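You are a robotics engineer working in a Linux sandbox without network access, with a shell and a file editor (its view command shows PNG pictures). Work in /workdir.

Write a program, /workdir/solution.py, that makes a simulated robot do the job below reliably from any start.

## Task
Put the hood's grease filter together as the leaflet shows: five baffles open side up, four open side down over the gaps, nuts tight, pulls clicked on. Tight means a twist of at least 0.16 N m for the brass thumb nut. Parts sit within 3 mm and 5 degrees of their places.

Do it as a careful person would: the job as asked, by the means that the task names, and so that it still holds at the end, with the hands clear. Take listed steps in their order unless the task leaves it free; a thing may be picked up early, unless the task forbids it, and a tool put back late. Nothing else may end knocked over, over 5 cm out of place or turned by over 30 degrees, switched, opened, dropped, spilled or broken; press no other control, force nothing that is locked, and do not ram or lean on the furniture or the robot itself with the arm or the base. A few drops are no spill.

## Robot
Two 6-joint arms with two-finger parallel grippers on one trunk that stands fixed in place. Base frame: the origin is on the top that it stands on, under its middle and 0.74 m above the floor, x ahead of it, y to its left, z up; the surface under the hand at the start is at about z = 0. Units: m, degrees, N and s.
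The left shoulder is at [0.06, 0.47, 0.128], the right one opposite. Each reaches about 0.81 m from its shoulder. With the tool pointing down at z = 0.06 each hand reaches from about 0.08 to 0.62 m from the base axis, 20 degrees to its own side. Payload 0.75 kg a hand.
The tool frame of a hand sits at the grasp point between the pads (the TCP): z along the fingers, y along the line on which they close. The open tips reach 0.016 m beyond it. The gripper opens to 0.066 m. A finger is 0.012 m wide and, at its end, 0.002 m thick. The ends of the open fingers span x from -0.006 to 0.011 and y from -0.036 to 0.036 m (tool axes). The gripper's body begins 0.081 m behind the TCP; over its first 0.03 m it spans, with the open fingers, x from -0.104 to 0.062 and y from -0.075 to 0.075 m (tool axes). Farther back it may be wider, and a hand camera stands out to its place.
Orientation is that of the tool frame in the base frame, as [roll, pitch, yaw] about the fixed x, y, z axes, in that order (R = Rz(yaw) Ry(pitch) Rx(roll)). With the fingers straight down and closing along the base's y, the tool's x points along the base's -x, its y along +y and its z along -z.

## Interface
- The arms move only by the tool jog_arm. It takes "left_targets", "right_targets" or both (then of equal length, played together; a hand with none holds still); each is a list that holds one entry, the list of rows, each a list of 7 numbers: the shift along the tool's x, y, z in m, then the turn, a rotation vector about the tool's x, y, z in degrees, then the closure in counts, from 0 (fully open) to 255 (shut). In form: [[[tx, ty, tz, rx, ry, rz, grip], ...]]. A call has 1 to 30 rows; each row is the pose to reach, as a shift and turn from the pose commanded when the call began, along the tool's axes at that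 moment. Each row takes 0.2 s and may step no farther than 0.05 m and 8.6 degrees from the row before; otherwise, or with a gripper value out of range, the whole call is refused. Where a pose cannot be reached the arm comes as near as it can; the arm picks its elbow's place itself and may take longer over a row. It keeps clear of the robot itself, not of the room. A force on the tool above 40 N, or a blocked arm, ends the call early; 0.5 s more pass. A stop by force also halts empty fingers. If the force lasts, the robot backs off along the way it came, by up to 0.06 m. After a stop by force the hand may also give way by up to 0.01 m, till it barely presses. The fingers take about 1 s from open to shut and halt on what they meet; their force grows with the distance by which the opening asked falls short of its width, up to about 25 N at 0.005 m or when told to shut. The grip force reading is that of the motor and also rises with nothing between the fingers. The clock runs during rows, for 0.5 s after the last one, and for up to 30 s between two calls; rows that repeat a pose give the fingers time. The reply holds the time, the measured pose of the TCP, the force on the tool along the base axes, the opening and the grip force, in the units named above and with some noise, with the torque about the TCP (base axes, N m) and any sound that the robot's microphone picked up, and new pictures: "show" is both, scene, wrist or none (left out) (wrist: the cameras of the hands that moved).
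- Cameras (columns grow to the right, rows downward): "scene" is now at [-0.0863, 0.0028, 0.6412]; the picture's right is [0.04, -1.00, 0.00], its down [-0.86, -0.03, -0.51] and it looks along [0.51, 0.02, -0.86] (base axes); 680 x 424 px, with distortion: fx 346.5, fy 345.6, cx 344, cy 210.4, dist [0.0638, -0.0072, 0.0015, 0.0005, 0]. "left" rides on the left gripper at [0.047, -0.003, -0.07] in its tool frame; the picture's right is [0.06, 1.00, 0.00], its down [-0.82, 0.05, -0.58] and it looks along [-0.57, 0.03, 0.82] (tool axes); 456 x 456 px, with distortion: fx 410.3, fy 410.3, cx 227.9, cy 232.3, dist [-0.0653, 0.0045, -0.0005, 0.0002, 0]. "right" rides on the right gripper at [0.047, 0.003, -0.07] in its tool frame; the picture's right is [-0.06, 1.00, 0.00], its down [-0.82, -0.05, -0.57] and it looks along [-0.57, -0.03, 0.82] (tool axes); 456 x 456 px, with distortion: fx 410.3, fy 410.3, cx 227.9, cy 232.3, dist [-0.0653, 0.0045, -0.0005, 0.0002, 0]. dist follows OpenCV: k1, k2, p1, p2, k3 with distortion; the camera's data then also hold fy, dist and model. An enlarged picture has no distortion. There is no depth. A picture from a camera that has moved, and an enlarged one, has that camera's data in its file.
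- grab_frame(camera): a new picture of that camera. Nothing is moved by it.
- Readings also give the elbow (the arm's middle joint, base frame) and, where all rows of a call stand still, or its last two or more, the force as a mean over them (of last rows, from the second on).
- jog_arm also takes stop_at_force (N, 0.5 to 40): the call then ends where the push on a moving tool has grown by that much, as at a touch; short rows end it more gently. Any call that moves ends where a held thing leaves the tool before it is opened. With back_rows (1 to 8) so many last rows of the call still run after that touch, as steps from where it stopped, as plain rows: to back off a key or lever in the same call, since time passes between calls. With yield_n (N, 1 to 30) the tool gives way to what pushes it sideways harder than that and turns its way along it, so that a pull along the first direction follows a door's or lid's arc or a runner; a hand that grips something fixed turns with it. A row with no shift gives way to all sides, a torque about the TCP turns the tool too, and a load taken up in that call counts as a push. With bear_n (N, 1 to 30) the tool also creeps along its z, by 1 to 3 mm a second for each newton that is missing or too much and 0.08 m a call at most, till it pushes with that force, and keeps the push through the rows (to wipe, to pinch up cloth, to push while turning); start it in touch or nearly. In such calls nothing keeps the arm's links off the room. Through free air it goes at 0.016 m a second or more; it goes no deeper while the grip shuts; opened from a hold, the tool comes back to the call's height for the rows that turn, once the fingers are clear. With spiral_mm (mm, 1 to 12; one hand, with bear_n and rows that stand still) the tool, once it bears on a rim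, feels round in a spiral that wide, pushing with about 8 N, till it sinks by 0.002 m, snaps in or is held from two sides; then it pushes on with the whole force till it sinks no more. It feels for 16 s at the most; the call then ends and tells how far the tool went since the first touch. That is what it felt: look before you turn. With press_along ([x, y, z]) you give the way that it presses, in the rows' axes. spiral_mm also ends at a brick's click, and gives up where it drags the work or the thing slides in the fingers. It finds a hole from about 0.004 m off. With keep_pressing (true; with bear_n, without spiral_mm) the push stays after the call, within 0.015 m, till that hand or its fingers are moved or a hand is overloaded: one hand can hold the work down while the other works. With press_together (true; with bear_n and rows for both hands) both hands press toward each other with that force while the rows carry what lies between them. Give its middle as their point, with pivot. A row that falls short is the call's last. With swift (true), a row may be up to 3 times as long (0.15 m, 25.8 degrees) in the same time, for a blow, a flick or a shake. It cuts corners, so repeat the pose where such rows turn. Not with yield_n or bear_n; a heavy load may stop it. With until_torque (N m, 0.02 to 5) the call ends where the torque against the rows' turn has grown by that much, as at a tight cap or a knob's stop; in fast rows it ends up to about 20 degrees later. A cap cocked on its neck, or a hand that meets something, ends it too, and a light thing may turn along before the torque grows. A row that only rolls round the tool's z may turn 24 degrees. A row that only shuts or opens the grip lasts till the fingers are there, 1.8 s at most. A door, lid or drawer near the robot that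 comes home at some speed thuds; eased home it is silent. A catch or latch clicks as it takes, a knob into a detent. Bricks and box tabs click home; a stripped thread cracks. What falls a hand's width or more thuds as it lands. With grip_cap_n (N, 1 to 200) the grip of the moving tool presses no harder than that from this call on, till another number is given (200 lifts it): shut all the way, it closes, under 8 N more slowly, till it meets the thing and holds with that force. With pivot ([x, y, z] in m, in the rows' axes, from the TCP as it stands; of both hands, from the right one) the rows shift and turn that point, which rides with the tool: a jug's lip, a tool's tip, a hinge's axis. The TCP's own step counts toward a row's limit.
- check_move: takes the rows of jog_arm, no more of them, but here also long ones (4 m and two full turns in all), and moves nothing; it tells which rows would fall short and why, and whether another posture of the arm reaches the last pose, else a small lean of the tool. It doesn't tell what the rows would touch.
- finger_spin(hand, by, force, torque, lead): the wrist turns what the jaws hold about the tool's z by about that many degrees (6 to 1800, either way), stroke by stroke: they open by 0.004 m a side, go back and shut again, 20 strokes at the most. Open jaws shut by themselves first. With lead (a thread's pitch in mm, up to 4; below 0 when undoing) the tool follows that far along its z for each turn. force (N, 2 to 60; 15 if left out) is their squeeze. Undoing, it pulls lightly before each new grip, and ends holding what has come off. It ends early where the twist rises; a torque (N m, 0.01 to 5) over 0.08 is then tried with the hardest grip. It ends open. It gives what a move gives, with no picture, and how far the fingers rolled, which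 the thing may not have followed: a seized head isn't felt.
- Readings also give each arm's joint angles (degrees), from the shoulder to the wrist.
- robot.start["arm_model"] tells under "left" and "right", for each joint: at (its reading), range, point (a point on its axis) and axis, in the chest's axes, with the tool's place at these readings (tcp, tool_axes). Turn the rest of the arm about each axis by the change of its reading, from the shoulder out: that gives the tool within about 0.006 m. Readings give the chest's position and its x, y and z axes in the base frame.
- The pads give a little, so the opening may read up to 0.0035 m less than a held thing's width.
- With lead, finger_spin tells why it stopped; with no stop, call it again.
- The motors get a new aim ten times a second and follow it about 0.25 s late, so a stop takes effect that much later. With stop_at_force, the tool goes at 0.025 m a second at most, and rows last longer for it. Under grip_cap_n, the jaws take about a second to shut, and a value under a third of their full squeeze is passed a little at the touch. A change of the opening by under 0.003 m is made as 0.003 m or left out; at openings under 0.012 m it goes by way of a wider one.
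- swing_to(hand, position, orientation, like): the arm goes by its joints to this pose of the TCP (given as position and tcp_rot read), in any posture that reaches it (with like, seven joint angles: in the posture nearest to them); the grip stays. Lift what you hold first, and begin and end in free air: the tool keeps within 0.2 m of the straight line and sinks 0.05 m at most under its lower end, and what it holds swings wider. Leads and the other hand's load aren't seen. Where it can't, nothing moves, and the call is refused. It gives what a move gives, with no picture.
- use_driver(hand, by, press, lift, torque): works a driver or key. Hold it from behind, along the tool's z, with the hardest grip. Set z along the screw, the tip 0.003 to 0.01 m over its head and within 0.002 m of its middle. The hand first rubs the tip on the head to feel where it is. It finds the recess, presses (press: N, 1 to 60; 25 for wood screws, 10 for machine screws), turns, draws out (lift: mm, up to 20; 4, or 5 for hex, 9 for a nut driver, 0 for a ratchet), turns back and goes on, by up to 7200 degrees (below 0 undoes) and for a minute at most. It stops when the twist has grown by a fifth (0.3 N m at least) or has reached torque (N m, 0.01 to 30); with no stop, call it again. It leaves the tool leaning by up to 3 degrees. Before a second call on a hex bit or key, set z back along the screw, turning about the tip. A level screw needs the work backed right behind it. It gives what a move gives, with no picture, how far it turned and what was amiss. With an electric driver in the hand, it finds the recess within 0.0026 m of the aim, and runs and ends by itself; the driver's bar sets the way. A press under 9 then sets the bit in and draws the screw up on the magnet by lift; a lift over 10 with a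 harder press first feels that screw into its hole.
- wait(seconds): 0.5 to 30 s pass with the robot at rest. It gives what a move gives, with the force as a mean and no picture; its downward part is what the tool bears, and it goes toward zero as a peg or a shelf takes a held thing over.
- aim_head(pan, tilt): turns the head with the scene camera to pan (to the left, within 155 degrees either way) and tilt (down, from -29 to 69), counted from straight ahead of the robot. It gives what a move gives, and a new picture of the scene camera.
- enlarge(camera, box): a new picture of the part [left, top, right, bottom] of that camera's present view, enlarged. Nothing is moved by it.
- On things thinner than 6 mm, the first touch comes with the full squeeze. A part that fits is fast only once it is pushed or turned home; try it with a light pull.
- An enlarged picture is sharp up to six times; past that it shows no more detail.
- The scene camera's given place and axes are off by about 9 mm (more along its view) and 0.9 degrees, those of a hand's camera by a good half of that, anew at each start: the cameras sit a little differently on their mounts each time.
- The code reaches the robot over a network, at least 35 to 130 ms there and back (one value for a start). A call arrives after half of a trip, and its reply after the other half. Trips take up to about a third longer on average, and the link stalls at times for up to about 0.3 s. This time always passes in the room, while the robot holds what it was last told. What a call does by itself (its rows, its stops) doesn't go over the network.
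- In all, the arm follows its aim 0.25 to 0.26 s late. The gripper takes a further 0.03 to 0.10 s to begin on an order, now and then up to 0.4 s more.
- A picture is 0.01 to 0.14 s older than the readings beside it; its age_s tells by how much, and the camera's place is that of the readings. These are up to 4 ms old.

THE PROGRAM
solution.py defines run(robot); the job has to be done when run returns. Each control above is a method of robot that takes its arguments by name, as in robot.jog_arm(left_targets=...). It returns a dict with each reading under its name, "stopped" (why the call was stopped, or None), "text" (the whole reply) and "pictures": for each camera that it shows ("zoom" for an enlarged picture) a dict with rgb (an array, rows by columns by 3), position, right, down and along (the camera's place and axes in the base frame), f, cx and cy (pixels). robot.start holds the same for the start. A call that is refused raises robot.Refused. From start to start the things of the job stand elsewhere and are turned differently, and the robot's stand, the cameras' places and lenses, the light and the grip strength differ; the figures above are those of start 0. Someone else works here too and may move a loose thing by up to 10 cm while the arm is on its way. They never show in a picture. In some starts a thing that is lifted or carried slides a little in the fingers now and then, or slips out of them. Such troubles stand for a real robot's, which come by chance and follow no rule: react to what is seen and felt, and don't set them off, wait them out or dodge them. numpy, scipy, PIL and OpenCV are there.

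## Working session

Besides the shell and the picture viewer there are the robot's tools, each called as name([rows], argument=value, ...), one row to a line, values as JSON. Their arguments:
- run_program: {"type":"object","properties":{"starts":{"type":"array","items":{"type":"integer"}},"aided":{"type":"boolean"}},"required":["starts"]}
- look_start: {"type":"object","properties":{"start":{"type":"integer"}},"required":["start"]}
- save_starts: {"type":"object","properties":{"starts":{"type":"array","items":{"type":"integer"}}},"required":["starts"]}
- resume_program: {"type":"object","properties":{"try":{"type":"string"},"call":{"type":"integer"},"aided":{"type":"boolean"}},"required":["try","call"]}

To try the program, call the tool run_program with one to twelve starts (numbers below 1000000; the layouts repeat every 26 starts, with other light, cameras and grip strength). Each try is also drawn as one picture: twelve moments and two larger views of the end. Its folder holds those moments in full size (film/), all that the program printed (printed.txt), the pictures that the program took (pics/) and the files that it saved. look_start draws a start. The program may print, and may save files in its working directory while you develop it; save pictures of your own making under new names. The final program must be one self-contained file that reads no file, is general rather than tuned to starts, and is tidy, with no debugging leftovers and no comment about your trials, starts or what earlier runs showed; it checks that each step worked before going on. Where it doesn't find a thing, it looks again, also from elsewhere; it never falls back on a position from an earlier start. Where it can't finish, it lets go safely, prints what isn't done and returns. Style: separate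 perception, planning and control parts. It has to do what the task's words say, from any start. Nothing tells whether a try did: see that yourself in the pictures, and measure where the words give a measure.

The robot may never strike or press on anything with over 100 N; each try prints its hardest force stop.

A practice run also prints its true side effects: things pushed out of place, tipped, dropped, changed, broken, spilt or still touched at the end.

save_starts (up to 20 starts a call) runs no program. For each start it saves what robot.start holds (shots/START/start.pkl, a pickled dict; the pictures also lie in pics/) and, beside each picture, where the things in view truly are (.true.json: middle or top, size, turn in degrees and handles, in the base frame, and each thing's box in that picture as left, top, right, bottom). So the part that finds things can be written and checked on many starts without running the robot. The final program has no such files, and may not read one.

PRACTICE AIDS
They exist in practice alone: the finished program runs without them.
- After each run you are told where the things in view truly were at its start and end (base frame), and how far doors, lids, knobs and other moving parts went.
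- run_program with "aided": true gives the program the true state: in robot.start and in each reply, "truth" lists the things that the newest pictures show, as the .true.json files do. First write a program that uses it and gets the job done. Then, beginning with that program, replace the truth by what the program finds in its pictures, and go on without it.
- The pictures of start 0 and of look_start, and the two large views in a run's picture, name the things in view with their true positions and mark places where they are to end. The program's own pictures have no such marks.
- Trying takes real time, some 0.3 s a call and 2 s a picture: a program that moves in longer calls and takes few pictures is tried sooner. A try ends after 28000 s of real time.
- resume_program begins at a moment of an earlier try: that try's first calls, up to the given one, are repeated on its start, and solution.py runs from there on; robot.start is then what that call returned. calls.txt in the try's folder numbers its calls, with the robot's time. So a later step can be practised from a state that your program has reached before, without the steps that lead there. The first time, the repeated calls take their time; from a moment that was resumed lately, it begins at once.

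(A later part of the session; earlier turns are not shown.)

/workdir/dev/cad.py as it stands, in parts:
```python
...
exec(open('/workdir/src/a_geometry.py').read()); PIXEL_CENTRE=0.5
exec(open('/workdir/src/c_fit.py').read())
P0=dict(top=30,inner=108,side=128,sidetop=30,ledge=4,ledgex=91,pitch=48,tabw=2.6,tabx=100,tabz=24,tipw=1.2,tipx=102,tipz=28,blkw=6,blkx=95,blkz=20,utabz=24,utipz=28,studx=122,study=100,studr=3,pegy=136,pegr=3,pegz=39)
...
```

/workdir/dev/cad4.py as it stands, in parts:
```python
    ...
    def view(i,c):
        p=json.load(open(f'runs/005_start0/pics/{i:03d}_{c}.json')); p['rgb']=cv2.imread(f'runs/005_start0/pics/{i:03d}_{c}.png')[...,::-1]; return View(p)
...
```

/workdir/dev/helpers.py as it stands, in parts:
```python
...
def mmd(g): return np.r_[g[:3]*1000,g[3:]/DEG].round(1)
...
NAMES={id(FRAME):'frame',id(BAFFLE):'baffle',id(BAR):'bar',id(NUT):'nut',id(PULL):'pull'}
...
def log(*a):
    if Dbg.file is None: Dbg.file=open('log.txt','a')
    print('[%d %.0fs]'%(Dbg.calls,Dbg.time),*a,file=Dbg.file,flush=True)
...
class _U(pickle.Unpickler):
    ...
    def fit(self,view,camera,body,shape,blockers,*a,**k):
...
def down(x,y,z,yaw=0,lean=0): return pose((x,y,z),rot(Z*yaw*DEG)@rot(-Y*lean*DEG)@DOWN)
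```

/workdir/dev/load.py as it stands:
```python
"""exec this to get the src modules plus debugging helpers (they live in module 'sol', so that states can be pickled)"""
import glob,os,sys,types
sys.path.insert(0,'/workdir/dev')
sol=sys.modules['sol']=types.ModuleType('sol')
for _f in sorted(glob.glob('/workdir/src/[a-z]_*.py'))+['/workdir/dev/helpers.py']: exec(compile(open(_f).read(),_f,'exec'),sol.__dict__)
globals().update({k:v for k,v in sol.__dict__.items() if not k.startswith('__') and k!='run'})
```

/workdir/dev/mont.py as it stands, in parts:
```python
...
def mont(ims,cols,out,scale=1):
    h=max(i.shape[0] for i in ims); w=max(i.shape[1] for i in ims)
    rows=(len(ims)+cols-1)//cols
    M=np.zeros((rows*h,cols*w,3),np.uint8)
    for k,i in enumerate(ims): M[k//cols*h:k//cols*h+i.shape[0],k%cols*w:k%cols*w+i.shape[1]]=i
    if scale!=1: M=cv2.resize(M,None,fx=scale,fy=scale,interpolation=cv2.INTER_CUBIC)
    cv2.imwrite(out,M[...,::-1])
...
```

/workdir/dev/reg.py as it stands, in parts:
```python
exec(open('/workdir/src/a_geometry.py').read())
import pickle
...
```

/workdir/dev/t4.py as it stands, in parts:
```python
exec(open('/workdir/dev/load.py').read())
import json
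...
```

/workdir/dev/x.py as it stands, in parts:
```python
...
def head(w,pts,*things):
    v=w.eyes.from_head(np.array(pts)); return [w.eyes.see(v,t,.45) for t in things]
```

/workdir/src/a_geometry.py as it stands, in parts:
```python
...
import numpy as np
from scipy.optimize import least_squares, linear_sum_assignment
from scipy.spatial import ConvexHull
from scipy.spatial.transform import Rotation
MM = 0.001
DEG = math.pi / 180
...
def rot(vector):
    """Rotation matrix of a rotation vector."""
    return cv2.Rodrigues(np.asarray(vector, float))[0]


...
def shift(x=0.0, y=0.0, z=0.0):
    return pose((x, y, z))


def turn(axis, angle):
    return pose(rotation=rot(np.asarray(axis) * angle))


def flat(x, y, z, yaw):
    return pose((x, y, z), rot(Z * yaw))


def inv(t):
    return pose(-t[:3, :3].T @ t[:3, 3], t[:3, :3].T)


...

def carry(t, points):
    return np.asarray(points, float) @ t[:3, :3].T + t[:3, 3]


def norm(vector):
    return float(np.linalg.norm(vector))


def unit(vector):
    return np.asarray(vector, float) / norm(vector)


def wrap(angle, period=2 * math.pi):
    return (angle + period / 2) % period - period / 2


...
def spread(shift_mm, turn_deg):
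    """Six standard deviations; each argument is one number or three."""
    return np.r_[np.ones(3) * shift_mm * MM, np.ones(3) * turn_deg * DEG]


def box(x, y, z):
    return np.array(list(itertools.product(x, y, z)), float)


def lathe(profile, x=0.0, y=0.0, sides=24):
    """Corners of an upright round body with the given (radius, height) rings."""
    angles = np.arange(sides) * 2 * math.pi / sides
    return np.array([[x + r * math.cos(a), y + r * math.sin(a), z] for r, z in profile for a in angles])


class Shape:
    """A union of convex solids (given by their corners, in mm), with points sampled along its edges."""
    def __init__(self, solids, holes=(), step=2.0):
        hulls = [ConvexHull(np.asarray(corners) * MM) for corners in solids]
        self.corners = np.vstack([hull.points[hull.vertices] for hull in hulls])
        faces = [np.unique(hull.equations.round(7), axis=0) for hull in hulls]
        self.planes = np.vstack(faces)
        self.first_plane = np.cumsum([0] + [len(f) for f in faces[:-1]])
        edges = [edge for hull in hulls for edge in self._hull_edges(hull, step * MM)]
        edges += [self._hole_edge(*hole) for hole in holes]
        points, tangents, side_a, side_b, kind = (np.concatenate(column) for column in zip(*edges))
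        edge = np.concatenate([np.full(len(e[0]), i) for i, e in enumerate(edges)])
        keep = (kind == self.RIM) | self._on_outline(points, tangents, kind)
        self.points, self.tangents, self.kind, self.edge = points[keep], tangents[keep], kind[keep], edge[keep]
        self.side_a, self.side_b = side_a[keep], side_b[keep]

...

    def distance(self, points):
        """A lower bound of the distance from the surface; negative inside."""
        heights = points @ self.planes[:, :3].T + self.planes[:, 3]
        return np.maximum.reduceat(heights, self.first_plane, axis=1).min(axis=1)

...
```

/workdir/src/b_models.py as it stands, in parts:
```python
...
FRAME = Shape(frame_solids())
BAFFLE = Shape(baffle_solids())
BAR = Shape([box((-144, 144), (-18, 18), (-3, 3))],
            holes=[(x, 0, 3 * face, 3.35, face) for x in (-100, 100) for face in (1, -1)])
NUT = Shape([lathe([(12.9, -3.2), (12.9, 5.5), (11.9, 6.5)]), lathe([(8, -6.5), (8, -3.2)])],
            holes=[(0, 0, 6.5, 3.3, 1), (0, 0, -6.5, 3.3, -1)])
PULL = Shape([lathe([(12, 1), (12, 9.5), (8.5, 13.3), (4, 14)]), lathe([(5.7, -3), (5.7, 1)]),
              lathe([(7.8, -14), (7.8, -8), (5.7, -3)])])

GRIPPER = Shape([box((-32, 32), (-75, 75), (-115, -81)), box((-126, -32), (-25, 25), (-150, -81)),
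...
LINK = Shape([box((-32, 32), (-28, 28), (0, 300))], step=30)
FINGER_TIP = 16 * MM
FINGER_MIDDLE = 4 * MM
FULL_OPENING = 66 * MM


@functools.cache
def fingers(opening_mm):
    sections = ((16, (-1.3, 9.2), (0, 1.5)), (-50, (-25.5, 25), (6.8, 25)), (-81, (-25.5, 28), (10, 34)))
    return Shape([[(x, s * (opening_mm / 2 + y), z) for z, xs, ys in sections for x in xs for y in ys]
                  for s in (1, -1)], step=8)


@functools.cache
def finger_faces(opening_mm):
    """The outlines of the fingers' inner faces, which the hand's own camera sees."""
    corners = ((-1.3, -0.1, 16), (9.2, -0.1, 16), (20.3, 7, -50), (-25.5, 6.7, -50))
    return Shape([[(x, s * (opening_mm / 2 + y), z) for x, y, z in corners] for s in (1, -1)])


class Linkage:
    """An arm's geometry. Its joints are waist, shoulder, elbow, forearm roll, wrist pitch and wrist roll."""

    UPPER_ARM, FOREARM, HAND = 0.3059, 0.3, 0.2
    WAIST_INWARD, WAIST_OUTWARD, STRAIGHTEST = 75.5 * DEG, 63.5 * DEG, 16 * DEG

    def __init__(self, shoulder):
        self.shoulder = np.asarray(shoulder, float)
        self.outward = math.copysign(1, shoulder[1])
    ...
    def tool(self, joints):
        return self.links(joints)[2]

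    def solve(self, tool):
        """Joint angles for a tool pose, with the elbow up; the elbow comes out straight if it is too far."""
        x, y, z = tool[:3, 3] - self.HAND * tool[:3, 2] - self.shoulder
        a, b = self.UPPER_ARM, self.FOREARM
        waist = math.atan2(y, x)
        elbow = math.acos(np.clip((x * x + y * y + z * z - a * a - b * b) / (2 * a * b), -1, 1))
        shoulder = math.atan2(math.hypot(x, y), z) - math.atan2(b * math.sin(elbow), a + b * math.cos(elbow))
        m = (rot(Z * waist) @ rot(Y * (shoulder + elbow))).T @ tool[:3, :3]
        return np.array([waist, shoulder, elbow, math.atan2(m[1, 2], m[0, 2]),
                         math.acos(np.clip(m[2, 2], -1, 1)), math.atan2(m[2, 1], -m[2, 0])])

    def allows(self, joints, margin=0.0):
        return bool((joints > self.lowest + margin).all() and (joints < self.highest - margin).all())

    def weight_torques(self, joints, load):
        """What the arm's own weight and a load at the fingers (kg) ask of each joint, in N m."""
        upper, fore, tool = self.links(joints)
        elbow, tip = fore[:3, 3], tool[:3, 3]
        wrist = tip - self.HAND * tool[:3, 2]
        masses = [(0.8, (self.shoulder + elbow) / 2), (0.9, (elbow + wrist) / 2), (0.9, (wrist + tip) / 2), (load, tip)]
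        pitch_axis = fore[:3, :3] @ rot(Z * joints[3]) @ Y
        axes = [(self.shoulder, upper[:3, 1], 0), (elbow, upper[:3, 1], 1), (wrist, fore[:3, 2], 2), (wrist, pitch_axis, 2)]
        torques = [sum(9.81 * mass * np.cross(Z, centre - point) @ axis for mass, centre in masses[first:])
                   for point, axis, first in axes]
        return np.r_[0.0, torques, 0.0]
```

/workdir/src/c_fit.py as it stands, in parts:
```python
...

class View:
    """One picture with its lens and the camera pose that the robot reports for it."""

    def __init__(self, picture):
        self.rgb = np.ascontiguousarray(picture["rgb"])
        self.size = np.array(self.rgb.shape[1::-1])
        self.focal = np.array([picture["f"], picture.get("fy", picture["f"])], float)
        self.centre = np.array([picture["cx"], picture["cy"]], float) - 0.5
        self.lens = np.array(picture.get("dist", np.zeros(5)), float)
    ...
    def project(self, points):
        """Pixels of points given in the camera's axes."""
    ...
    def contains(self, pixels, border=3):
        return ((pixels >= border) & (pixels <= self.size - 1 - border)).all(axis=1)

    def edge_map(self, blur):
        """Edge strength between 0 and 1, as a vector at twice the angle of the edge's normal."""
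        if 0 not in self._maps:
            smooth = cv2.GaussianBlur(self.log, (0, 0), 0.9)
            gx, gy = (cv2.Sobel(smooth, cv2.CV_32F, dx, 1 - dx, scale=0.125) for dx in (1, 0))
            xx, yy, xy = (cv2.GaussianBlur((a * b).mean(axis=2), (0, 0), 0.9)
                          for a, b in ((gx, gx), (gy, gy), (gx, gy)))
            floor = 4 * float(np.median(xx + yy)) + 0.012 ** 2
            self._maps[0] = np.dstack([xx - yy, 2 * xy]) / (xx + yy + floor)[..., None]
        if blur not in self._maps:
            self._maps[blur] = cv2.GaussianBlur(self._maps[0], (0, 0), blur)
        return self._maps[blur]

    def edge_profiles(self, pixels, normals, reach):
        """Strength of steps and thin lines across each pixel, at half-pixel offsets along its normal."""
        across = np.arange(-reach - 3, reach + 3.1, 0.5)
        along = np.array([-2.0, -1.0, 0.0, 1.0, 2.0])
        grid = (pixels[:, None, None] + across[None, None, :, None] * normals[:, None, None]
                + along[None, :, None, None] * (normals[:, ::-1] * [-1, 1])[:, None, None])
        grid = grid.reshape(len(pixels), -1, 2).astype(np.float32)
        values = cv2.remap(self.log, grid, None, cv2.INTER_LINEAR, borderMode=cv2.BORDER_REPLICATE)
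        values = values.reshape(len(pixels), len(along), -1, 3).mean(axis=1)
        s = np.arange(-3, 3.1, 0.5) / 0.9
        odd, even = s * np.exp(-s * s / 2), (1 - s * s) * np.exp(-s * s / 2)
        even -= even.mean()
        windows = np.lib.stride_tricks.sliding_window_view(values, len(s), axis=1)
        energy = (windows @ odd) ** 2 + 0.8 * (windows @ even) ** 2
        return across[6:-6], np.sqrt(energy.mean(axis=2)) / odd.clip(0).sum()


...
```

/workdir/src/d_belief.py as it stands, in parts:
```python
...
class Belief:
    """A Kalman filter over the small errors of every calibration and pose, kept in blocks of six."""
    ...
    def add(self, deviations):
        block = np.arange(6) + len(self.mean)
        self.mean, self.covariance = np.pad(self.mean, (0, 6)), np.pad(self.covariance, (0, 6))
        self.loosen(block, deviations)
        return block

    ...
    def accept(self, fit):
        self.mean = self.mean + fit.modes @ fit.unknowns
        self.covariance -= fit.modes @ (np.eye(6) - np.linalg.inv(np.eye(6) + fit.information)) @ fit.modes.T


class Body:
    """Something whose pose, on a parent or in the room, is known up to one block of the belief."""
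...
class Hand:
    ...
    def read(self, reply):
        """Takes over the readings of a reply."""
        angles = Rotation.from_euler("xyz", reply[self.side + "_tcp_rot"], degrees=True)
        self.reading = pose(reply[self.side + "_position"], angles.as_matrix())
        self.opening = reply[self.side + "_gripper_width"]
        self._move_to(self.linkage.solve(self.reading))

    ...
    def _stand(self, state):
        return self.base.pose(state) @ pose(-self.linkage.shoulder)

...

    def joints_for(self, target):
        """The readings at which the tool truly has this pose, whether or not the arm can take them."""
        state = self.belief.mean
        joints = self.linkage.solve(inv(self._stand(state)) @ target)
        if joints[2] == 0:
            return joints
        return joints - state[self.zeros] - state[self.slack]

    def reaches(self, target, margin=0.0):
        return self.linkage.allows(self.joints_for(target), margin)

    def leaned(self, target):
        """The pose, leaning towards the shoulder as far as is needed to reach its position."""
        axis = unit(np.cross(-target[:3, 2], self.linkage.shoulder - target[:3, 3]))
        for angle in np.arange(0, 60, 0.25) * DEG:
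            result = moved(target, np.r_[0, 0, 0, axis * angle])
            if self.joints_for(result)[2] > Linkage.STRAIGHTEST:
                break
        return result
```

View /workdir/dev/a.png

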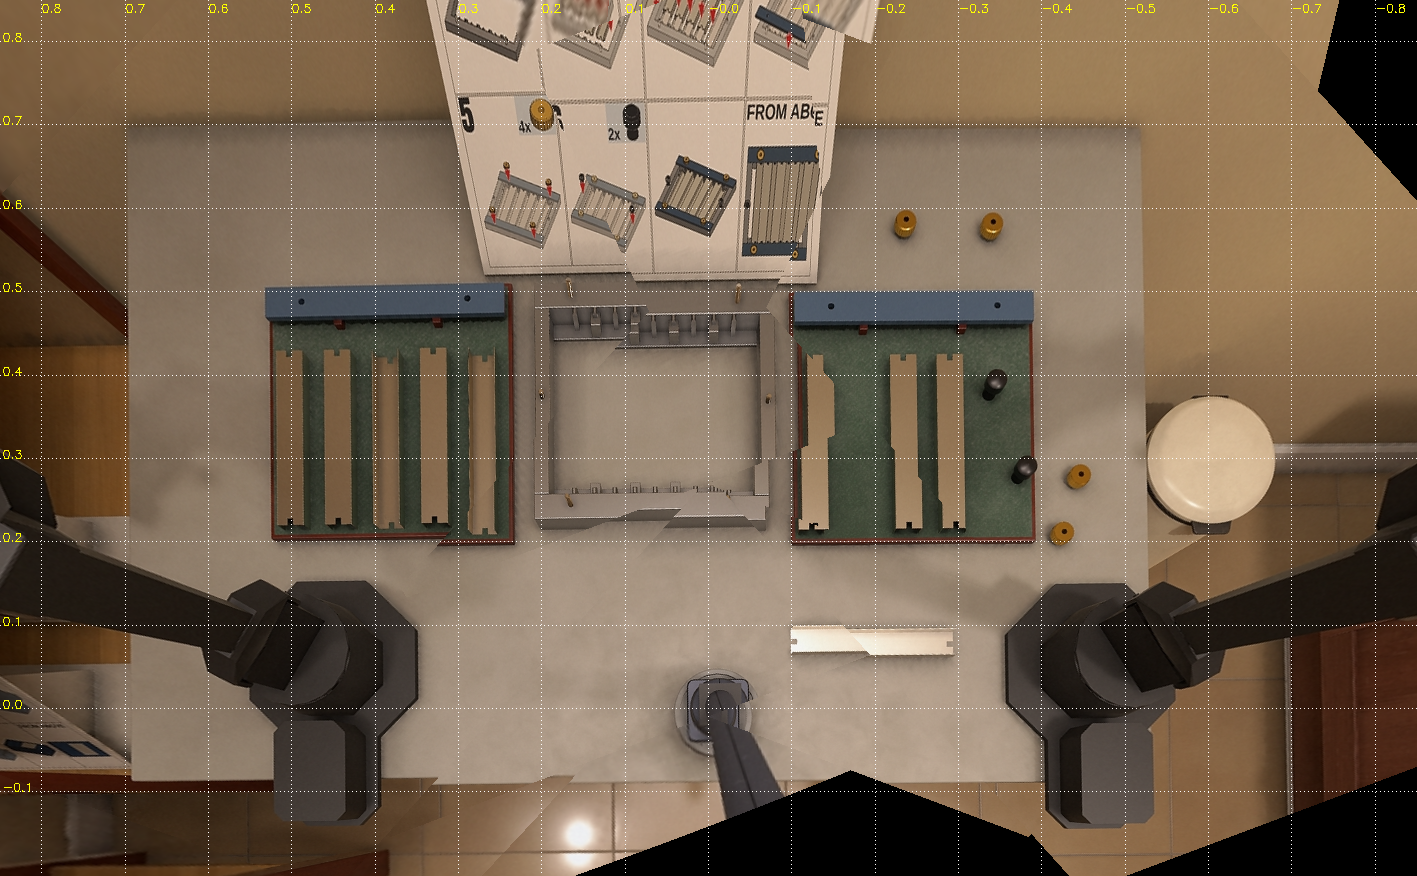

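```bash
cd /workdir; python - <<'E'
import re
p='src/a_geometry.py'; s=open(p).read()
s=s.replace('''from scipy.optimize import least_squares, linear_sum_assignment
''','''from scipy.optimize import linear_sum_assignment
''')
s=s.replace('''def carry(t, points):
    return np.asarray(points, float) @ t[:3, :3].T + t[:3, 3]
''','''def about(point, t):
    """The same motion, with its turn made about a point."""
    return pose(point) @ t @ pose(-np.asarray(point))


def carry(t, points):
    """Points moved by a pose, or by each of a stack of poses."""
    return np.asarray(points, float) @ np.swapaxes(t[..., :3, :3], -1, -2) + t[..., None, :3, 3]
''')
s=s.replace('''        self.corners = np.vstack([hull.points[hull.vertices] for hull in hulls])
        faces = [np.unique(hull.equations.round(7), axis=0) for hull in hulls]
''','''        faces = [np.unique(hull.equations.round(7), axis=0) for hull in hulls]
        self.solids = [(planes, hull.points[hull.vertices]) for planes, hull in zip(faces, hulls)]
        self.corners = np.vstack([corners for _, corners in self.solids])
        self.triangles = np.vstack([hull.points[hull.simplices] for hull in hulls])
''')
s=s.replace('''    def distance(self, points):''','''    @functools.cache
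    def skin(self, step):
        """The corners, and points all over the surface about a step apart."""
        points = []
        for a, b, c in self.triangles:
            shares = np.linspace(0, 1, math.ceil(2 * max(norm(b - a), norm(c - a), norm(c - b)) / step) + 1)
            u, v = (grid.reshape(-1, 1) for grid in np.meshgrid(shares, shares))
            points.append(a + u * (b - a) + u * v * (c - b))
        points = np.vstack(points)
        return np.vstack([self.corners, points[np.unique(points // step, axis=0, return_index=True)[1]]])

    def distance(self, points):''')
open(p,'w').write(s)

p='src/b_models.py'; s=open(p).read()
s=s.replace('''PULL = Shape([lathe([(12, 1), (12, 9.5), (8.5, 13.3), (4, 14)]), lathe([(5.7, -3), (5.7, 1)]),
              lathe([(7.8, -14), (7.8, -8), (5.7, -3)])])
''','''PULL = Shape([lathe([(12.3, 1), (12.3, 9.5), (8.8, 13.3), (4, 14)]), lathe([(5.7, -3), (5.7, 1)]),
              lathe([(7.8, -14), (7.8, -8), (5.7, -3)])])
LEAFLET = Shape([[(x, y, z) for y in (-210, 210) for x, z in ((0, 0), (102, 279), (104, 0))]], step=6)
BACKDROP = Shape([[(x, y, z) for y in (-222, 222) for x, z in ((-10, 0), (95, 290), (170, 290), (170, 0))],
                  box((165, 400), (-900, 900), (0, 900))], step=300)
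MAT_HEIGHT = 9 * MM
''')
s=s.replace('''FINGER_TIP = 16 * MM
''','''ARM_BASE = Shape([lathe([(115, 0), (115, 22)], sides=12), lathe([(75, 0), (75, 170)], sides=12),
                  box((-205, 0), (-70, 70), (0, 70))], step=100)
HEAD_POLE = Shape([lathe([(55, 0), (55, 700)], sides=12)], step=300)
FINGER_TIP = 16 * MM
''')
a=s.index('    def solve(self, tool):'); b=s.index('    def weight_torques')
s=s[:a]+'''    def solve(self, tool):
        """Joint angles, elbow up, for a tool pose or a stack of them; the elbow is straight if it is too far."""
        x, y, z = np.moveaxis(tool[..., :3, 3] - self.HAND * tool[..., :3, 2] - self.shoulder, -1, 0)
        a, b = self.UPPER_ARM, self.FOREARM
        waist = np.arctan2(y, x)
        elbow = np.arccos(np.clip((x * x + y * y + z * z - a * a - b * b) / (2 * a * b), -1, 1))
        shoulder = np.arctan2(np.hypot(x, y), z) - np.arctan2(b * np.sin(elbow), a + b * np.cos(elbow))
        outward = np.stack([np.cos(waist), np.sin(waist), 0 * waist], axis=-1)
        c, s = np.cos(shoulder + elbow)[..., None], np.sin(shoulder + elbow)[..., None]
        m = np.stack([c * outward - s * Z, np.cross(Z, outward), s * outward + c * Z], axis=-2) @ tool[..., :3, :3]
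        return np.stack([waist, shoulder, elbow, np.arctan2(m[..., 1, 2], m[..., 0, 2]),
                         np.arccos(np.clip(m[..., 2, 2], -1, 1)), np.arctan2(m[..., 2, 1], -m[..., 2, 0])], axis=-1)

    def leeway(self, joints):
        """How far each joint is from the nearer end of its range."""
        return np.minimum(joints - self.lowest, self.highest - joints)

'''+s[b:]
a=s.index('class Linkage:')
s=s[:a]+'''class Kind:
    """A sort of part: its shape, the turns that leave it unchanged, how it can lie, and how it can be held.

    A grip is the tool's pose in the part's axes; the fingers always close along the part's y. `ends` are the
    points by which a misfit is measured.
    """

    def __init__(self, name, count, shape, width, mass, symmetries, rests, ends, grips):
        self.name, self.count, self.shape, self.width, self.mass = name, count, shape, width * MM, mass
        self.symmetries, self.rests, self.grips = np.array(symmetries), rests, np.array(grips)
        self.ends = np.array(ends) * MM
        self.is_round = len(symmetries) > 4

    def resting(self, rest, x, y, level, yaw=0.0):
        """The part's pose when it lies in this way on a level surface."""
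        return flat(x, y, level - carry(rest, self.shape.corners)[:, 2].min(), yaw) @ rest


def grip_at(x, z, depth, approach_deg):
    """The grip whose fingertips reach `depth` beyond a point of the part (mm), coming from that far off its z."""
    return (shift(x * MM, 0, z * MM) @ turn(Y, math.pi + approach_deg * DEG)
            @ shift(-FINGER_MIDDLE, 0, depth * MM - FINGER_TIP))


UPRIGHT, INVERTED = np.eye(4), turn(X, math.pi)
SPINS = [turn(Z, k * 15 * DEG) for k in range(24)]
LEANS = range(-30, 31, 10)

FRAMES = Kind("frame", 1, FRAME, 29.3, 0.0, SPINS[::12], [UPRIGHT], [(-121, 0, 0), (121, 0, 0)], [])
BAFFLES = Kind("baffle", 9, BAFFLE, 32, 0.05, SPINS[::12], [UPRIGHT, INVERTED], [(-105, 0, 0), (105, 0, 0)],
               [grip_at(x, 0, 4, side + lean) for side in (0, 180) for x in range(-75, 76, 15) for lean in LEANS])
BARS = Kind("clamp bar", 2, BAR, 36, 0.15, [s @ t for s in SPINS[::12] for t in (UPRIGHT, INVERTED)], [UPRIGHT],
            [(-100, 0, 0), (100, 0, 0)], [grip_at(x, 0, 2.5, lean) for x in range(-45, 46, 15) for lean in LEANS])
NUTS = Kind("thumb nut", 4, NUT, 25, 0.03, SPINS, [UPRIGHT, INVERTED] + [s @ turn(Y, 55 * DEG) for s in SPINS[::3]],
            [(0, 0, -6.5)], [grip_at(0, 0.5, 3, approach) for approach in np.arange(-180, 180, 7.5)])
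PULLS = Kind("pull", 2, PULL, 24, 0.01, SPINS, [UPRIGHT, INVERTED] + [s @ turn(Y, 90 * DEG) for s in SPINS[::3]],
             [(0, 0, -14)], [grip_at(0, 5, 5, approach) for approach in np.arange(-180, 180, 7.5)])
KINDS = (FRAMES, BARS, BAFFLES, NUTS, PULLS)


class Seat:
    """A part's place in the frame.

    Merely laid on, the part rests `proud` above it. From `entry` above that, it may meet the frame on its way down.
    """

    def __init__(self, name, kind, place_mm, rotation, entry_mm, proud_mm=0.0):
        self.name, self.kind, self.entry, self.proud = name, kind, entry_mm * MM, proud_mm * MM
        self.place = pose(np.array(place_mm) * MM, rotation)
        self.thing, self.done = None, False

    def above(self, height):
        """The part's pose in the frame's axes, this far above where it rests when laid on."""
        return shift(z=self.proud + height) @ self.place


def leaflet_steps():
    """The seats of each step of the leaflet, in its order."""
    return [[Seat("lower baffle", BAFFLES, (0, y, 11), UPRIGHT, 24) for y in range(-96, 97, 48)],
            [Seat("upper baffle", BAFFLES, (0, y, 15.2), INVERTED, 20) for y in range(-72, 73, 48)],
            [Seat("clamp bar", BARS, (x, 0, 31), turn(Z, 90 * DEG), 21) for x in (-121, 121)],
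            [Seat("thumb nut", NUTS, (x, y, 40.5), UPRIGHT, 8.5, 6.5) for x in (-121, 121) for y in (-100, 100)],
            [Seat("pull", PULLS, (0, y, 42), UPRIGHT, 9, 1) for y in (-135, 135)]]


'''+s[a:]
open(p,'w').write(s)

p='src/d_belief.py'; s=open(p).read()
a=s.index('    def joints_for(self, target):')
s=s[:a]+'''    def joints_for(self, target):
        """The readings at which the tool truly has this pose (or each of a stack), whether or not they are possible."""
        state = self.belief.mean
        joints = self.linkage.solve(inv(self._stand(state)) @ target)
        joints = np.where(joints[..., 2:3] == 0, joints, joints - state[self.zeros] - state[self.slack])
        return wrap(joints)

    def leeway(self, target):
        """How far each joint stays inside its range at this pose, or at each of a stack."""
        return self.linkage.leeway(self.joints_for(target))

    def leaned(self, target):
        """The pose, leaning about the fingertips towards the shoulder as far as is needed to reach it."""
        if self.joints_for(target)[2] > Linkage.STRAIGHTEST:
            return target
        axis = unit(np.cross(-target[:3, 2], self.linkage.shoulder - target[:3, 3]))
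        tips = carry(target, [PINCH])[0]
        poses = np.array([about(tips, turn(axis, angle)) @ target for angle in np.arange(0, 50, 0.25) * DEG])
        return poses[np.argmax(self.joints_for(poses)[:, 2] > Linkage.STRAIGHTEST)]
'''
open(p,'w').write(s)
p='src/b_models.py'; s=open(p).read()
s=s.replace('''FULL_OPENING = 66 * MM
''','''PINCH = np.array([FINGER_MIDDLE, 0, FINGER_TIP - 4 * MM])
FULL_OPENING = 66 * MM
''')
open(p,'w').write(s)

p='src/c_fit.py'; s=open(p).read()
a=s.index('    def edge_map(self, blur):'); b=s.index('    def edge_profiles')
s=s[:a]+'''    def edge_map(self, blur):
        if 0 not in self._maps:
            self._maps[0] = edge_field(self.log)
        if blur not in self._maps:
            self._maps[blur] = cv2.GaussianBlur(self._maps[0], (0, 0), blur)
        return self._maps[blur]

'''+s[b:]
s=s.replace('''class View:''','''def edge_field(log_picture):
    """Edge strength between 0 and 1 at each pixel, as a vector at twice the angle of the edge's normal."""
    smooth = cv2.GaussianBlur(log_picture, (0, 0), 0.9)
    gx, gy = (cv2.Sobel(smooth, cv2.CV_32F, dx, 1 - dx, scale=0.125) for dx in (1, 0))
    xx, yy, xy = (cv2.GaussianBlur((a * b).mean(axis=2), (0, 0), 0.9) for a, b in ((gx, gx), (gy, gy), (gx, gy)))
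    floor = 4 * float(np.median(xx + yy)) + 0.012 ** 2
    return np.dstack([xx - yy, 2 * xy]) / (xx + yy + floor)[..., None]


class View:''',1)
open(p,'w').write(s)
E
cat > src/f_finder.py <<'E'
# ======================================================================================
# Perception: searching for things
# ======================================================================================

class Overhead:
    """A picture redrawn as a map of a level plane, with x along its columns and y along its rows."""

    CELL = 1.5 * MM
    XS, YS = np.arange(-0.08, 0.76, CELL), np.arange(-0.78, 0.78, CELL)

    def __init__(self, view, height):
        camera = view.camera.pose()
        self.eye = camera[:3, 3]
        points = np.dstack([*np.meshgrid(self.XS, self.YS), np.full((len(self.YS), len(self.XS)), height)])
        local = carry(inv(camera), points.reshape(-1, 3))
        pixels = view.project(local)
        seen = (view.contains(pixels) & (local[:, 2] > 0.05)).reshape(points.shape[:2])
        x, y, columns, rows = cv2.boundingRect(seen.astype(np.uint8))
        window = np.s_[y:y + max(rows, 1), x:x + max(columns, 1)]
        self.points, self.seen = points[window], seen[window].astype(np.uint8)
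        grid = pixels.reshape(*seen.shape, 2)[window].astype(np.float32)
        blur = max(0.3, 0.4 * self.CELL * view.focal[0] / (self.eye[2] - height))
        self.log = cv2.remap(cv2.GaussianBlur(view.log, (0, 0), blur), grid, None, cv2.INTER_LINEAR,
                             borderMode=cv2.BORDER_REPLICATE)

    def _inner(self, cells):
        square = np.ones((2 * cells + 1,) * 2, np.uint8)
        return cv2.erode(self.seen, square, borderType=cv2.BORDER_CONSTANT, borderValue=0)

    @staticmethod
    def _peaks(score, least):
        return zip(*np.nonzero((score > least) & (score == cv2.dilate(score, np.ones((13, 13))))))

    def spots(self, colour, least):
        """(score, point, yaw) of the nut-sized spots in which a mix of the colours stands out from all around."""
        value = self.log @ np.float32(colour)
        around = cv2.GaussianBlur(value, (0, 0), 1.5)
        ring = np.sort([np.roll(around, (round(15 * math.cos(a)), round(15 * math.sin(a))), (0, 1))
                        for a in np.arange(8) * math.pi / 4], axis=0)
        score = (cv2.GaussianBlur(value, (0, 0), 3.5) - ring[-3]) * self._inner(15)
        return [(score[cell], self.points[cell], 0.0) for cell in self._peaks(score, least)]

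    def rectangles(self, length, width, least):
        """(score, point, yaw) of the places where edges outline a rectangle of this size."""
        field = cv2.GaussianBlur(edge_field(self.log), (0, 0), 0.8) * self._inner(3)[..., None]
        half = math.ceil(math.hypot(length, width) / 2 / self.CELL)
        run, end_share = np.linspace(-0.5, 0.5, 400), max(0.3, width / (length + width))
        sides = [(np.c_[run * length, np.full(400, s * width / 2)], end_share - 1) for s in (1, -1)]
        sides += [(np.c_[np.full(400, s * length / 2), run * width], end_share) for s in (1, -1)]
        yaws, scores = np.arange(-90, 90, 2) * DEG, []
        for yaw in yaws:
            kernel = np.zeros((2 * half + 1,) * 2, np.float32)
            for points, weight in sides:
                columns, rows = (points @ rot(Z * yaw)[:2, :2].T / self.CELL + half).round().astype(int).T
                np.add.at(kernel, (rows, columns), weight / 800)
            along = field @ np.float32([math.cos(2 * yaw), math.sin(2 * yaw)])
            scores.append(cv2.filter2D(along.clip(-1, 1), -1, kernel, borderType=cv2.BORDER_CONSTANT))
        score, best = np.max(scores, axis=0), np.argmax(scores, axis=0)
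        return [(score[cell], self.points[cell], yaws[best[cell]]) for cell in self._peaks(score, least)]

    def green(self):
        """The points that have the mats' colour."""
        red, green, blue = np.moveaxis(self.log - np.median(self.log[self.seen > 0], axis=0), 2, 0)
        mask = ((green - red > 0.12) & (green - blue > -0.1) & (self.seen > 0)).astype(np.uint8)
        return self.points[cv2.morphologyEx(mask, cv2.MORPH_OPEN, np.ones((3, 3))) > 0]

    def candidates(self, kind):
        if kind is NUTS:
            return self.spots((0, 1, -1), 0.18)
        if kind is PULLS:
            return self.spots((0, -1, 0), 0.35)
        return self.rectangles(*np.ptp(kind.shape.corners, axis=0)[:2], 0.25)
E
cat > dev/t5.py <<'E'
exec(open('/workdir/dev/load.py').read())
import json
class Cam:
    def __init__(s,T): s.T=T
    def pose(s): return s.T
def loadview(f):
    d=json.load(open(f[:-4]+'.json')); d['rgb']=cv2.imread(f)[...,::-1]; v=View(d); v.camera=Cam(v.reported); return v
ims=[]
for f in sys.argv[1:]:
    t=time.time(); o=Overhead(loadview(f),.02); im=np.ascontiguousarray((np.exp(o.log)-20).clip(0,255).astype(np.uint8)); t1=time.time()
    px=lambda p:tuple(((p[:2]-o.points[0,0,:2])/o.CELL).round().astype(int))
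    for p in o.green()[::7]: im[px(p)[::-1]]=(0,255,0)
    for kind,col in ((FRAMES,(255,255,255)),(BARS,(0,255,255)),(BAFFLES,(255,255,0)),(NUTS,(255,0,0)),(PULLS,(255,0,255))):
        C=sorted(o.candidates(kind),key=lambda c:-c[0])[:{FRAMES:1,BARS:2,BAFFLES:7}.get(kind,9)]
        for k,(s,p,yaw) in enumerate(C):
            if not kind.is_round:
                e=np.ptp(kind.shape.corners,axis=0)/2
                cv2.polylines(im,[np.array([px(q) for q in carry(flat(*p,yaw),[(a*e[0],b*e[1],0) for a,b in((1,1),(1,-1),(-1,-1),(-1,1))])])],True,col,1)
            cv2.putText(im,'%d'%(s*100),np.add(px(p),(8*(kind.is_round)+{BARS:-30}.get(kind,0),4)),0,.45,col,1)
    print(f,im.shape,t1-t,time.time()-t1)
    ims.append(im[:700,:560])
mont(ims,3,'dev/a.png')
E
python dev/t5.py runs/022_start28/pics/0{08,11,13,14}_zoom.png runs/022_start35/pics/0{08,18}_zoom.png
```

```text
runs/022_start28/pics/008_zoom.png (472, 480, 3) 0.044671058654785156 2.542189359664917
runs/022_start28/pics/011_zoom.png (537, 421, 3) 0.046808481216430664 2.5146961212158203
runs/022_start28/pics/013_zoom.png (639, 466, 3) 0.047417640686035156 3.130577564239502
runs/022_start28/pics/014_zoom.png (539, 421, 3) 0.04551506042480469 2.707932472229004
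runs/022_start35/pics/008_zoom.png (473, 480, 3) 0.049800872802734375 2.5680899620056152Traceback (most recent call last):
  File "/workdir/dev/t5.py", line 10, in <module>
    t=time.time(); o=Overhead(loadview(f),.02); im=np.ascontiguousarray((np.exp(o.log)-20).clip(0,255).astype(np.uint8)); t1=time.time()
                              ~~~~~~~~^^^
  File "/workdir/dev/t5.py", line 7, in loadview
    d=json.load(open(f[:-4]+'.json')); d['rgb']=cv2.imread(f)[...,::-1]; v=View(d); v.camera=Cam(v.reported); return v
                ~~~~^^^^^^^^^^^^^^^^
FileNotFoundError: [Errno 2] No such file or directory: 'runs/022_start35/pics/018_zoom.json'
```

View /workdir/dev/a.png

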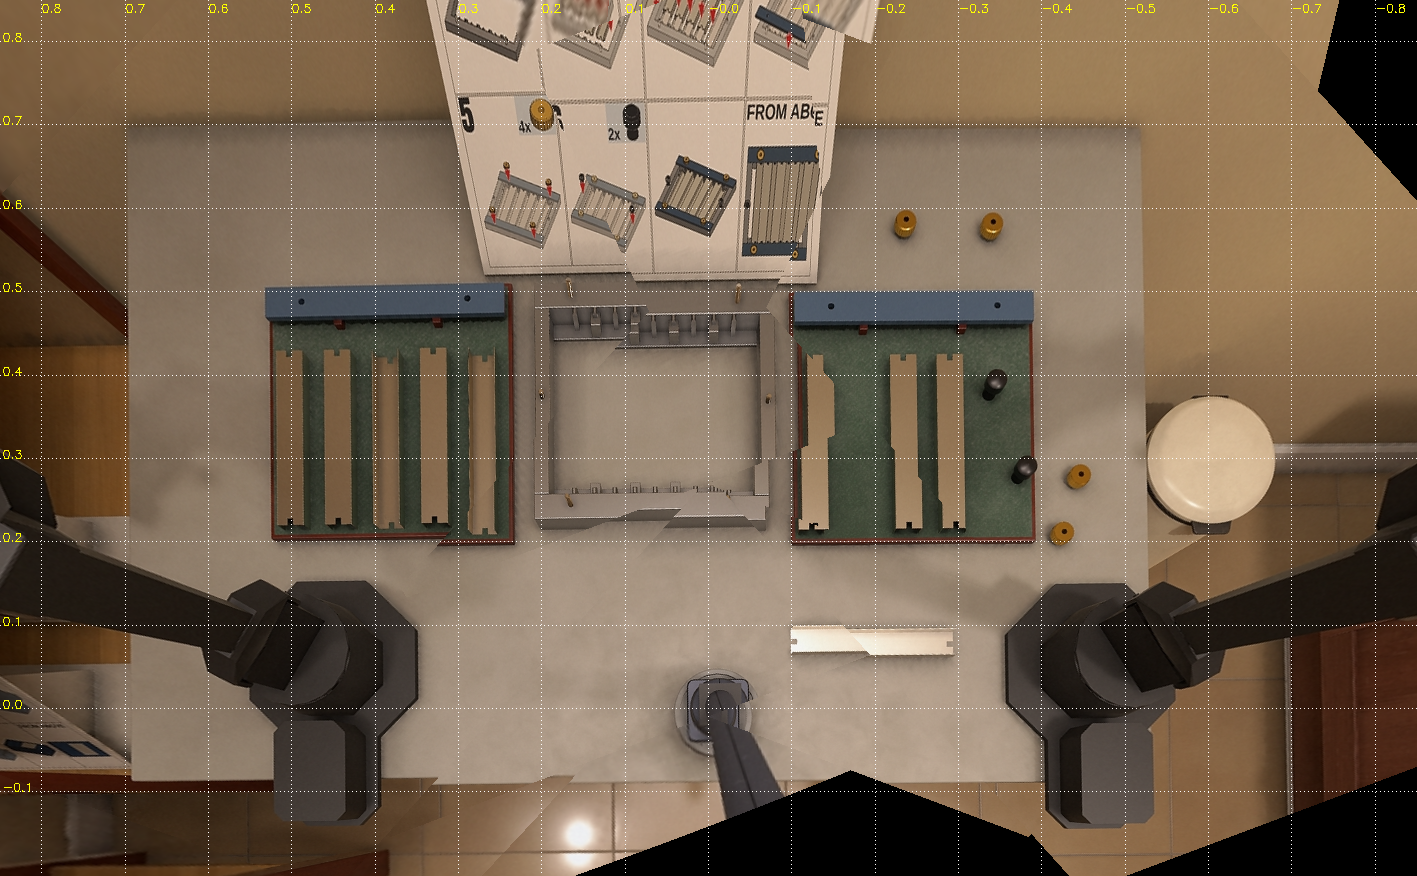

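```bash
cd /workdir; ls runs/022_start35/pics/*zoom.png | tr '\n' ' '; python dev/t5.py runs/022_start28/pics/0{08,11,13,14}_zoom.png runs/022_start35/pics/0{08,14}_zoom.png
```

```text
runs/022_start35/pics/007_zoom.png runs/022_start35/pics/008_zoom.png runs/022_start35/pics/010_zoom.png runs/022_start35/pics/011_zoom.png runs/022_start35/pics/013_zoom.png runs/022_start35/pics/014_zoom.png runs/022_start35/pics/016_zoom.png runs/022_start35/pics/017_zoom.png runs/022_start28/pics/008_zoom.png (472, 480, 3) 0.047983646392822266 2.585658311843872
runs/022_start28/pics/011_zoom.png (537, 421, 3) 0.042551517486572266 2.527681589126587
runs/022_start28/pics/013_zoom.png (639, 466, 3) 0.043486833572387695 3.172433614730835
runs/022_start28/pics/014_zoom.png (539, 421, 3) 0.0432283878326416 2.5472681522369385
runs/022_start35/pics/008_zoom.png (473, 480, 3) 0.04391193389892578 2.5234954357147217
runs/022_start35/pics/014_zoom.png (536, 419, 3) 0.05123448371887207 2.602970600128174
```

View /workdir/dev/a.png

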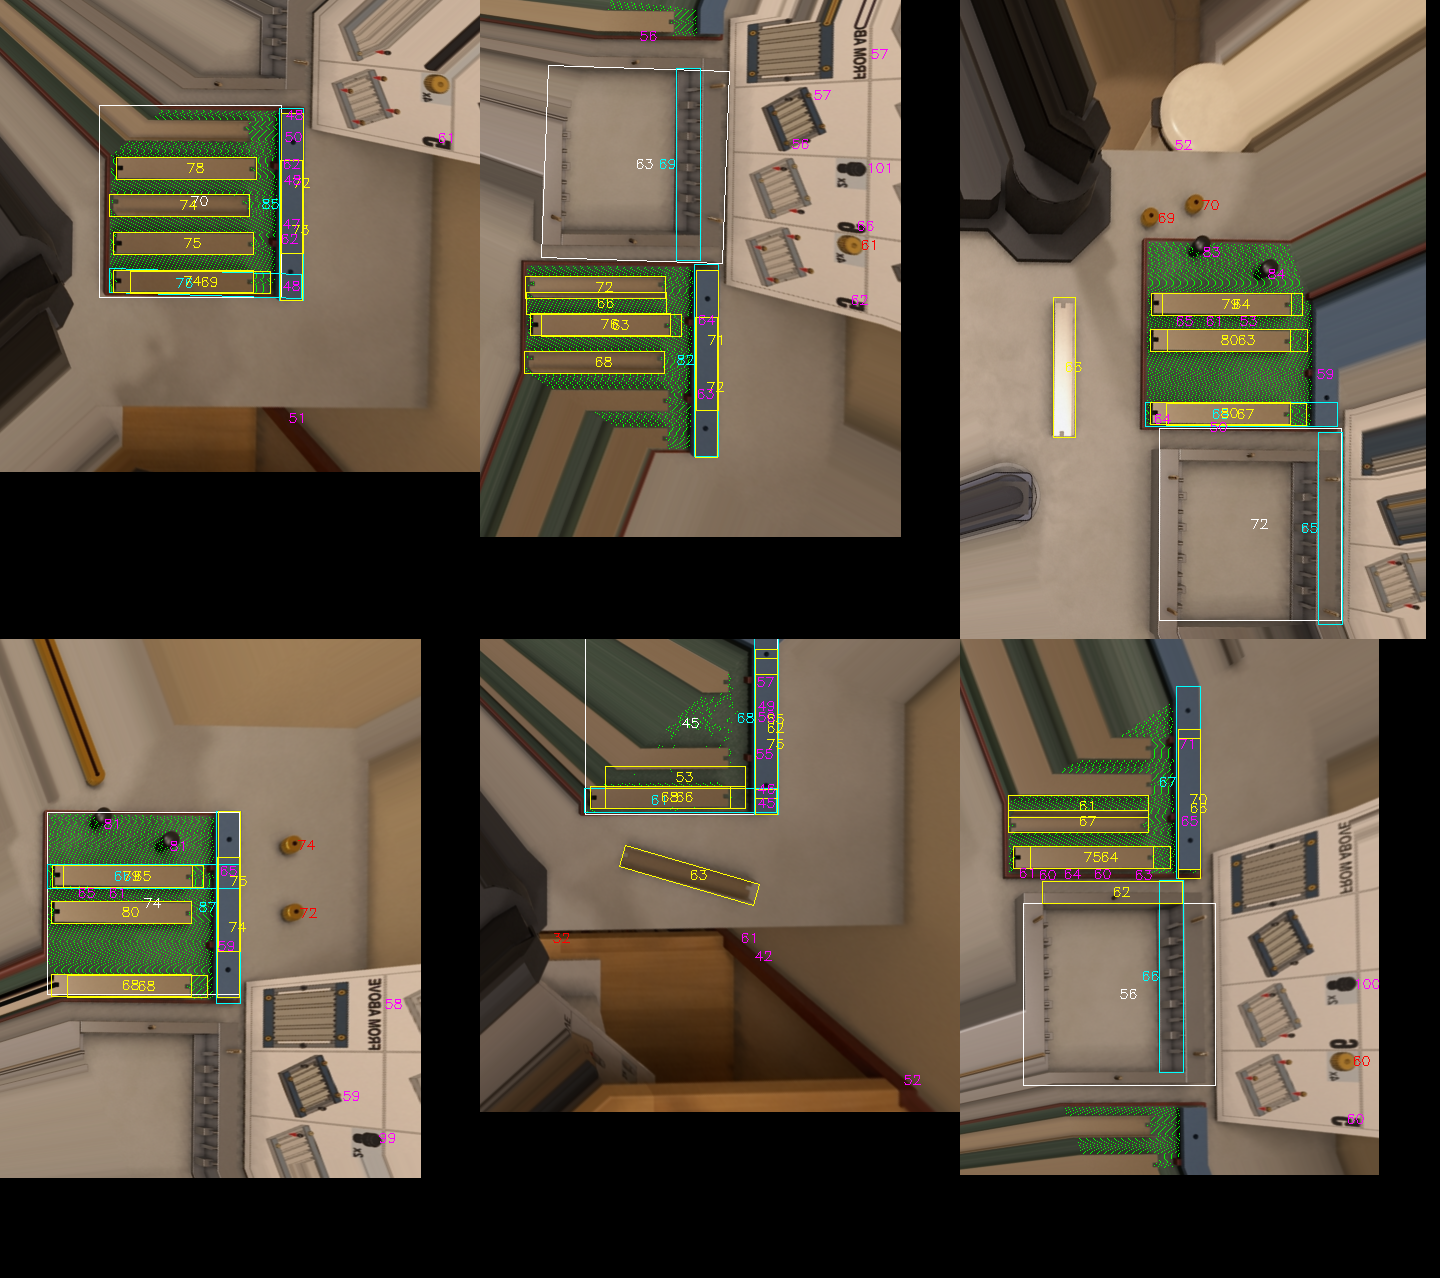

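```bash
cd /workdir; cat > dev/t6.py <<'E'
exec(open('/workdir/dev/load.py').read())
import json
def loadview(f):
    d=json.load(open(f[:-4]+'.json')); d['rgb']=cv2.imread(f)[...,::-1]; return View(d)
ims=[]
for run,fy in (('runs/022_start28',.07),('runs/022_start27',-.13)):
    V=[loadview(f) for f in sorted(glob.glob(run+'/pics/*zoom.png'))]
    b=Belief(); head=Body(b,None,V[0].reported,spread((4.5,4.5,8),.6))
    T=[(FRAME,shift(.37,fy,0)),(BAR,flat(.493,fy+.325,.021,math.pi/2)),(BAR,flat(.493,fy-.325,.021,math.pi/2))]+[(BAFFLE,shift(.33,fy+dy,.016)@INVERTED) for dy in (.441,.383,.267,-.199,-.311,-.367)]
    B=[Body(b,None,t,spread(.3,.1)) for s,t in T]
    for k in (2,3,4,5,1,0,6,7):
        v=V[k]; head.nominal=v.reported
        for (s,t),body in zip(T,B):
            if v.contains(v.project(carry(inv(head.pose())@t,s.corners))).mean()<.8: continue
            f=b.fit(v,head,body,s,lambda st:[]); print(k,NAMES[id(s)],round(f.support,2),round(norm(f.unknowns),1),end='; ')
            if f.support>.6: b.accept(f)
    print('\nhead',mmd(b.mean[:6]))
    for sgn in (1,-1):
        xs,ys=np.arange(.56,.17,-.0006),np.arange(fy+sgn*.32+.19,fy+sgn*.32-.19,-.0006)
        P=np.stack([*np.meshgrid(xs,ys,indexing='ij'),np.full((len(xs),len(ys)),.009)],2).reshape(-1,3)
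        def px(v): head.nominal=v.reported; return v.project(carry(inv(head.pose()),P))
        v=max(V,key=lambda v:v.contains(px(v)).mean())
        im=cv2.remap(v.rgb,px(v).reshape(len(xs),-1,2).astype(np.float32),None,cv2.INTER_CUBIC)
        for x in np.arange(.2,.56,.05):
            r=int(round((.56-x)/.0006)); im[r,::5]=255; cv2.putText(im,'%.2f'%x,(2,r),0,.4,(255,255,0))
        for y in np.arange(-.15,.16,.05):
            c=int(round((.19-y)/.0006)); im[::5,c]=255; cv2.putText(im,'%.2f'%y,(c,12),0,.4,(255,255,0))
        ims.append(im)
mont(ims,2,'dev/a.png')
E
python dev/t6.py
```

```text
2 frame 0.87 2.5; 2 baffle 0.9 0.7; 2 baffle 0.87 0.8; 3 frame 0.88 1.4; 3 bar 0.92 1.4; 3 baffle 0.88 0.6; 4 frame 0.89 1.4; 4 baffle 0.98 0.3; 4 baffle 0.82 0.8; 4 baffle 0.83 0.5; 5 bar 0.95 1.3; 5 baffle 0.94 0.8; 5 baffle 0.91 0.5; 1 bar 0.97 0.4; 1 baffle 0.91 1.0; 1 baffle 0.89 0.8; 1 baffle 0.91 0.6; 0 bar 0.9 0.2; 0 baffle 0.8 0.3; 0 baffle 0.88 0.4; 0 baffle 0.88 0.3; 6 baffle 0.98 0.7; 6 baffle 0.86 0.4; 6 baffle 0.83 0.4; 7 bar 0.97 0.7; 
head [-4.1 -8.1 -7.   0.7  0.2  0.6]
2 baffle 0.89 0.9; 2 baffle 0.85 0.4; 2 baffle 0.91 0.3; 3 bar 0.99 0.9; 3 baffle 0.88 0.6; 3 baffle 0.88 0.4; 3 baffle 0.86 0.6; 4 frame 0.87 1.5; 4 baffle 0.86 0.2; 4 baffle 0.78 0.5; 5 frame 0.86 1.0; 5 baffle 0.85 0.5; 1 baffle 0.85 0.7; 0 baffle 0.9 0.4; 0 baffle 0.86 0.2; 0 baffle 0.99 0.2; 6 bar 0.95 0.5; 6 baffle 0.79 0.5; 6 baffle 0.9 0.5; 6 baffle 0.89 0.5; 7 bar 0.91 0.3; 7 baffle 0.89 0.4; 7 baffle 0.87 0.3; 7 baffle 0.9 0.3; 
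head [ 2.6  1.4  0.5  0.1 -0.7 -0.1]
```

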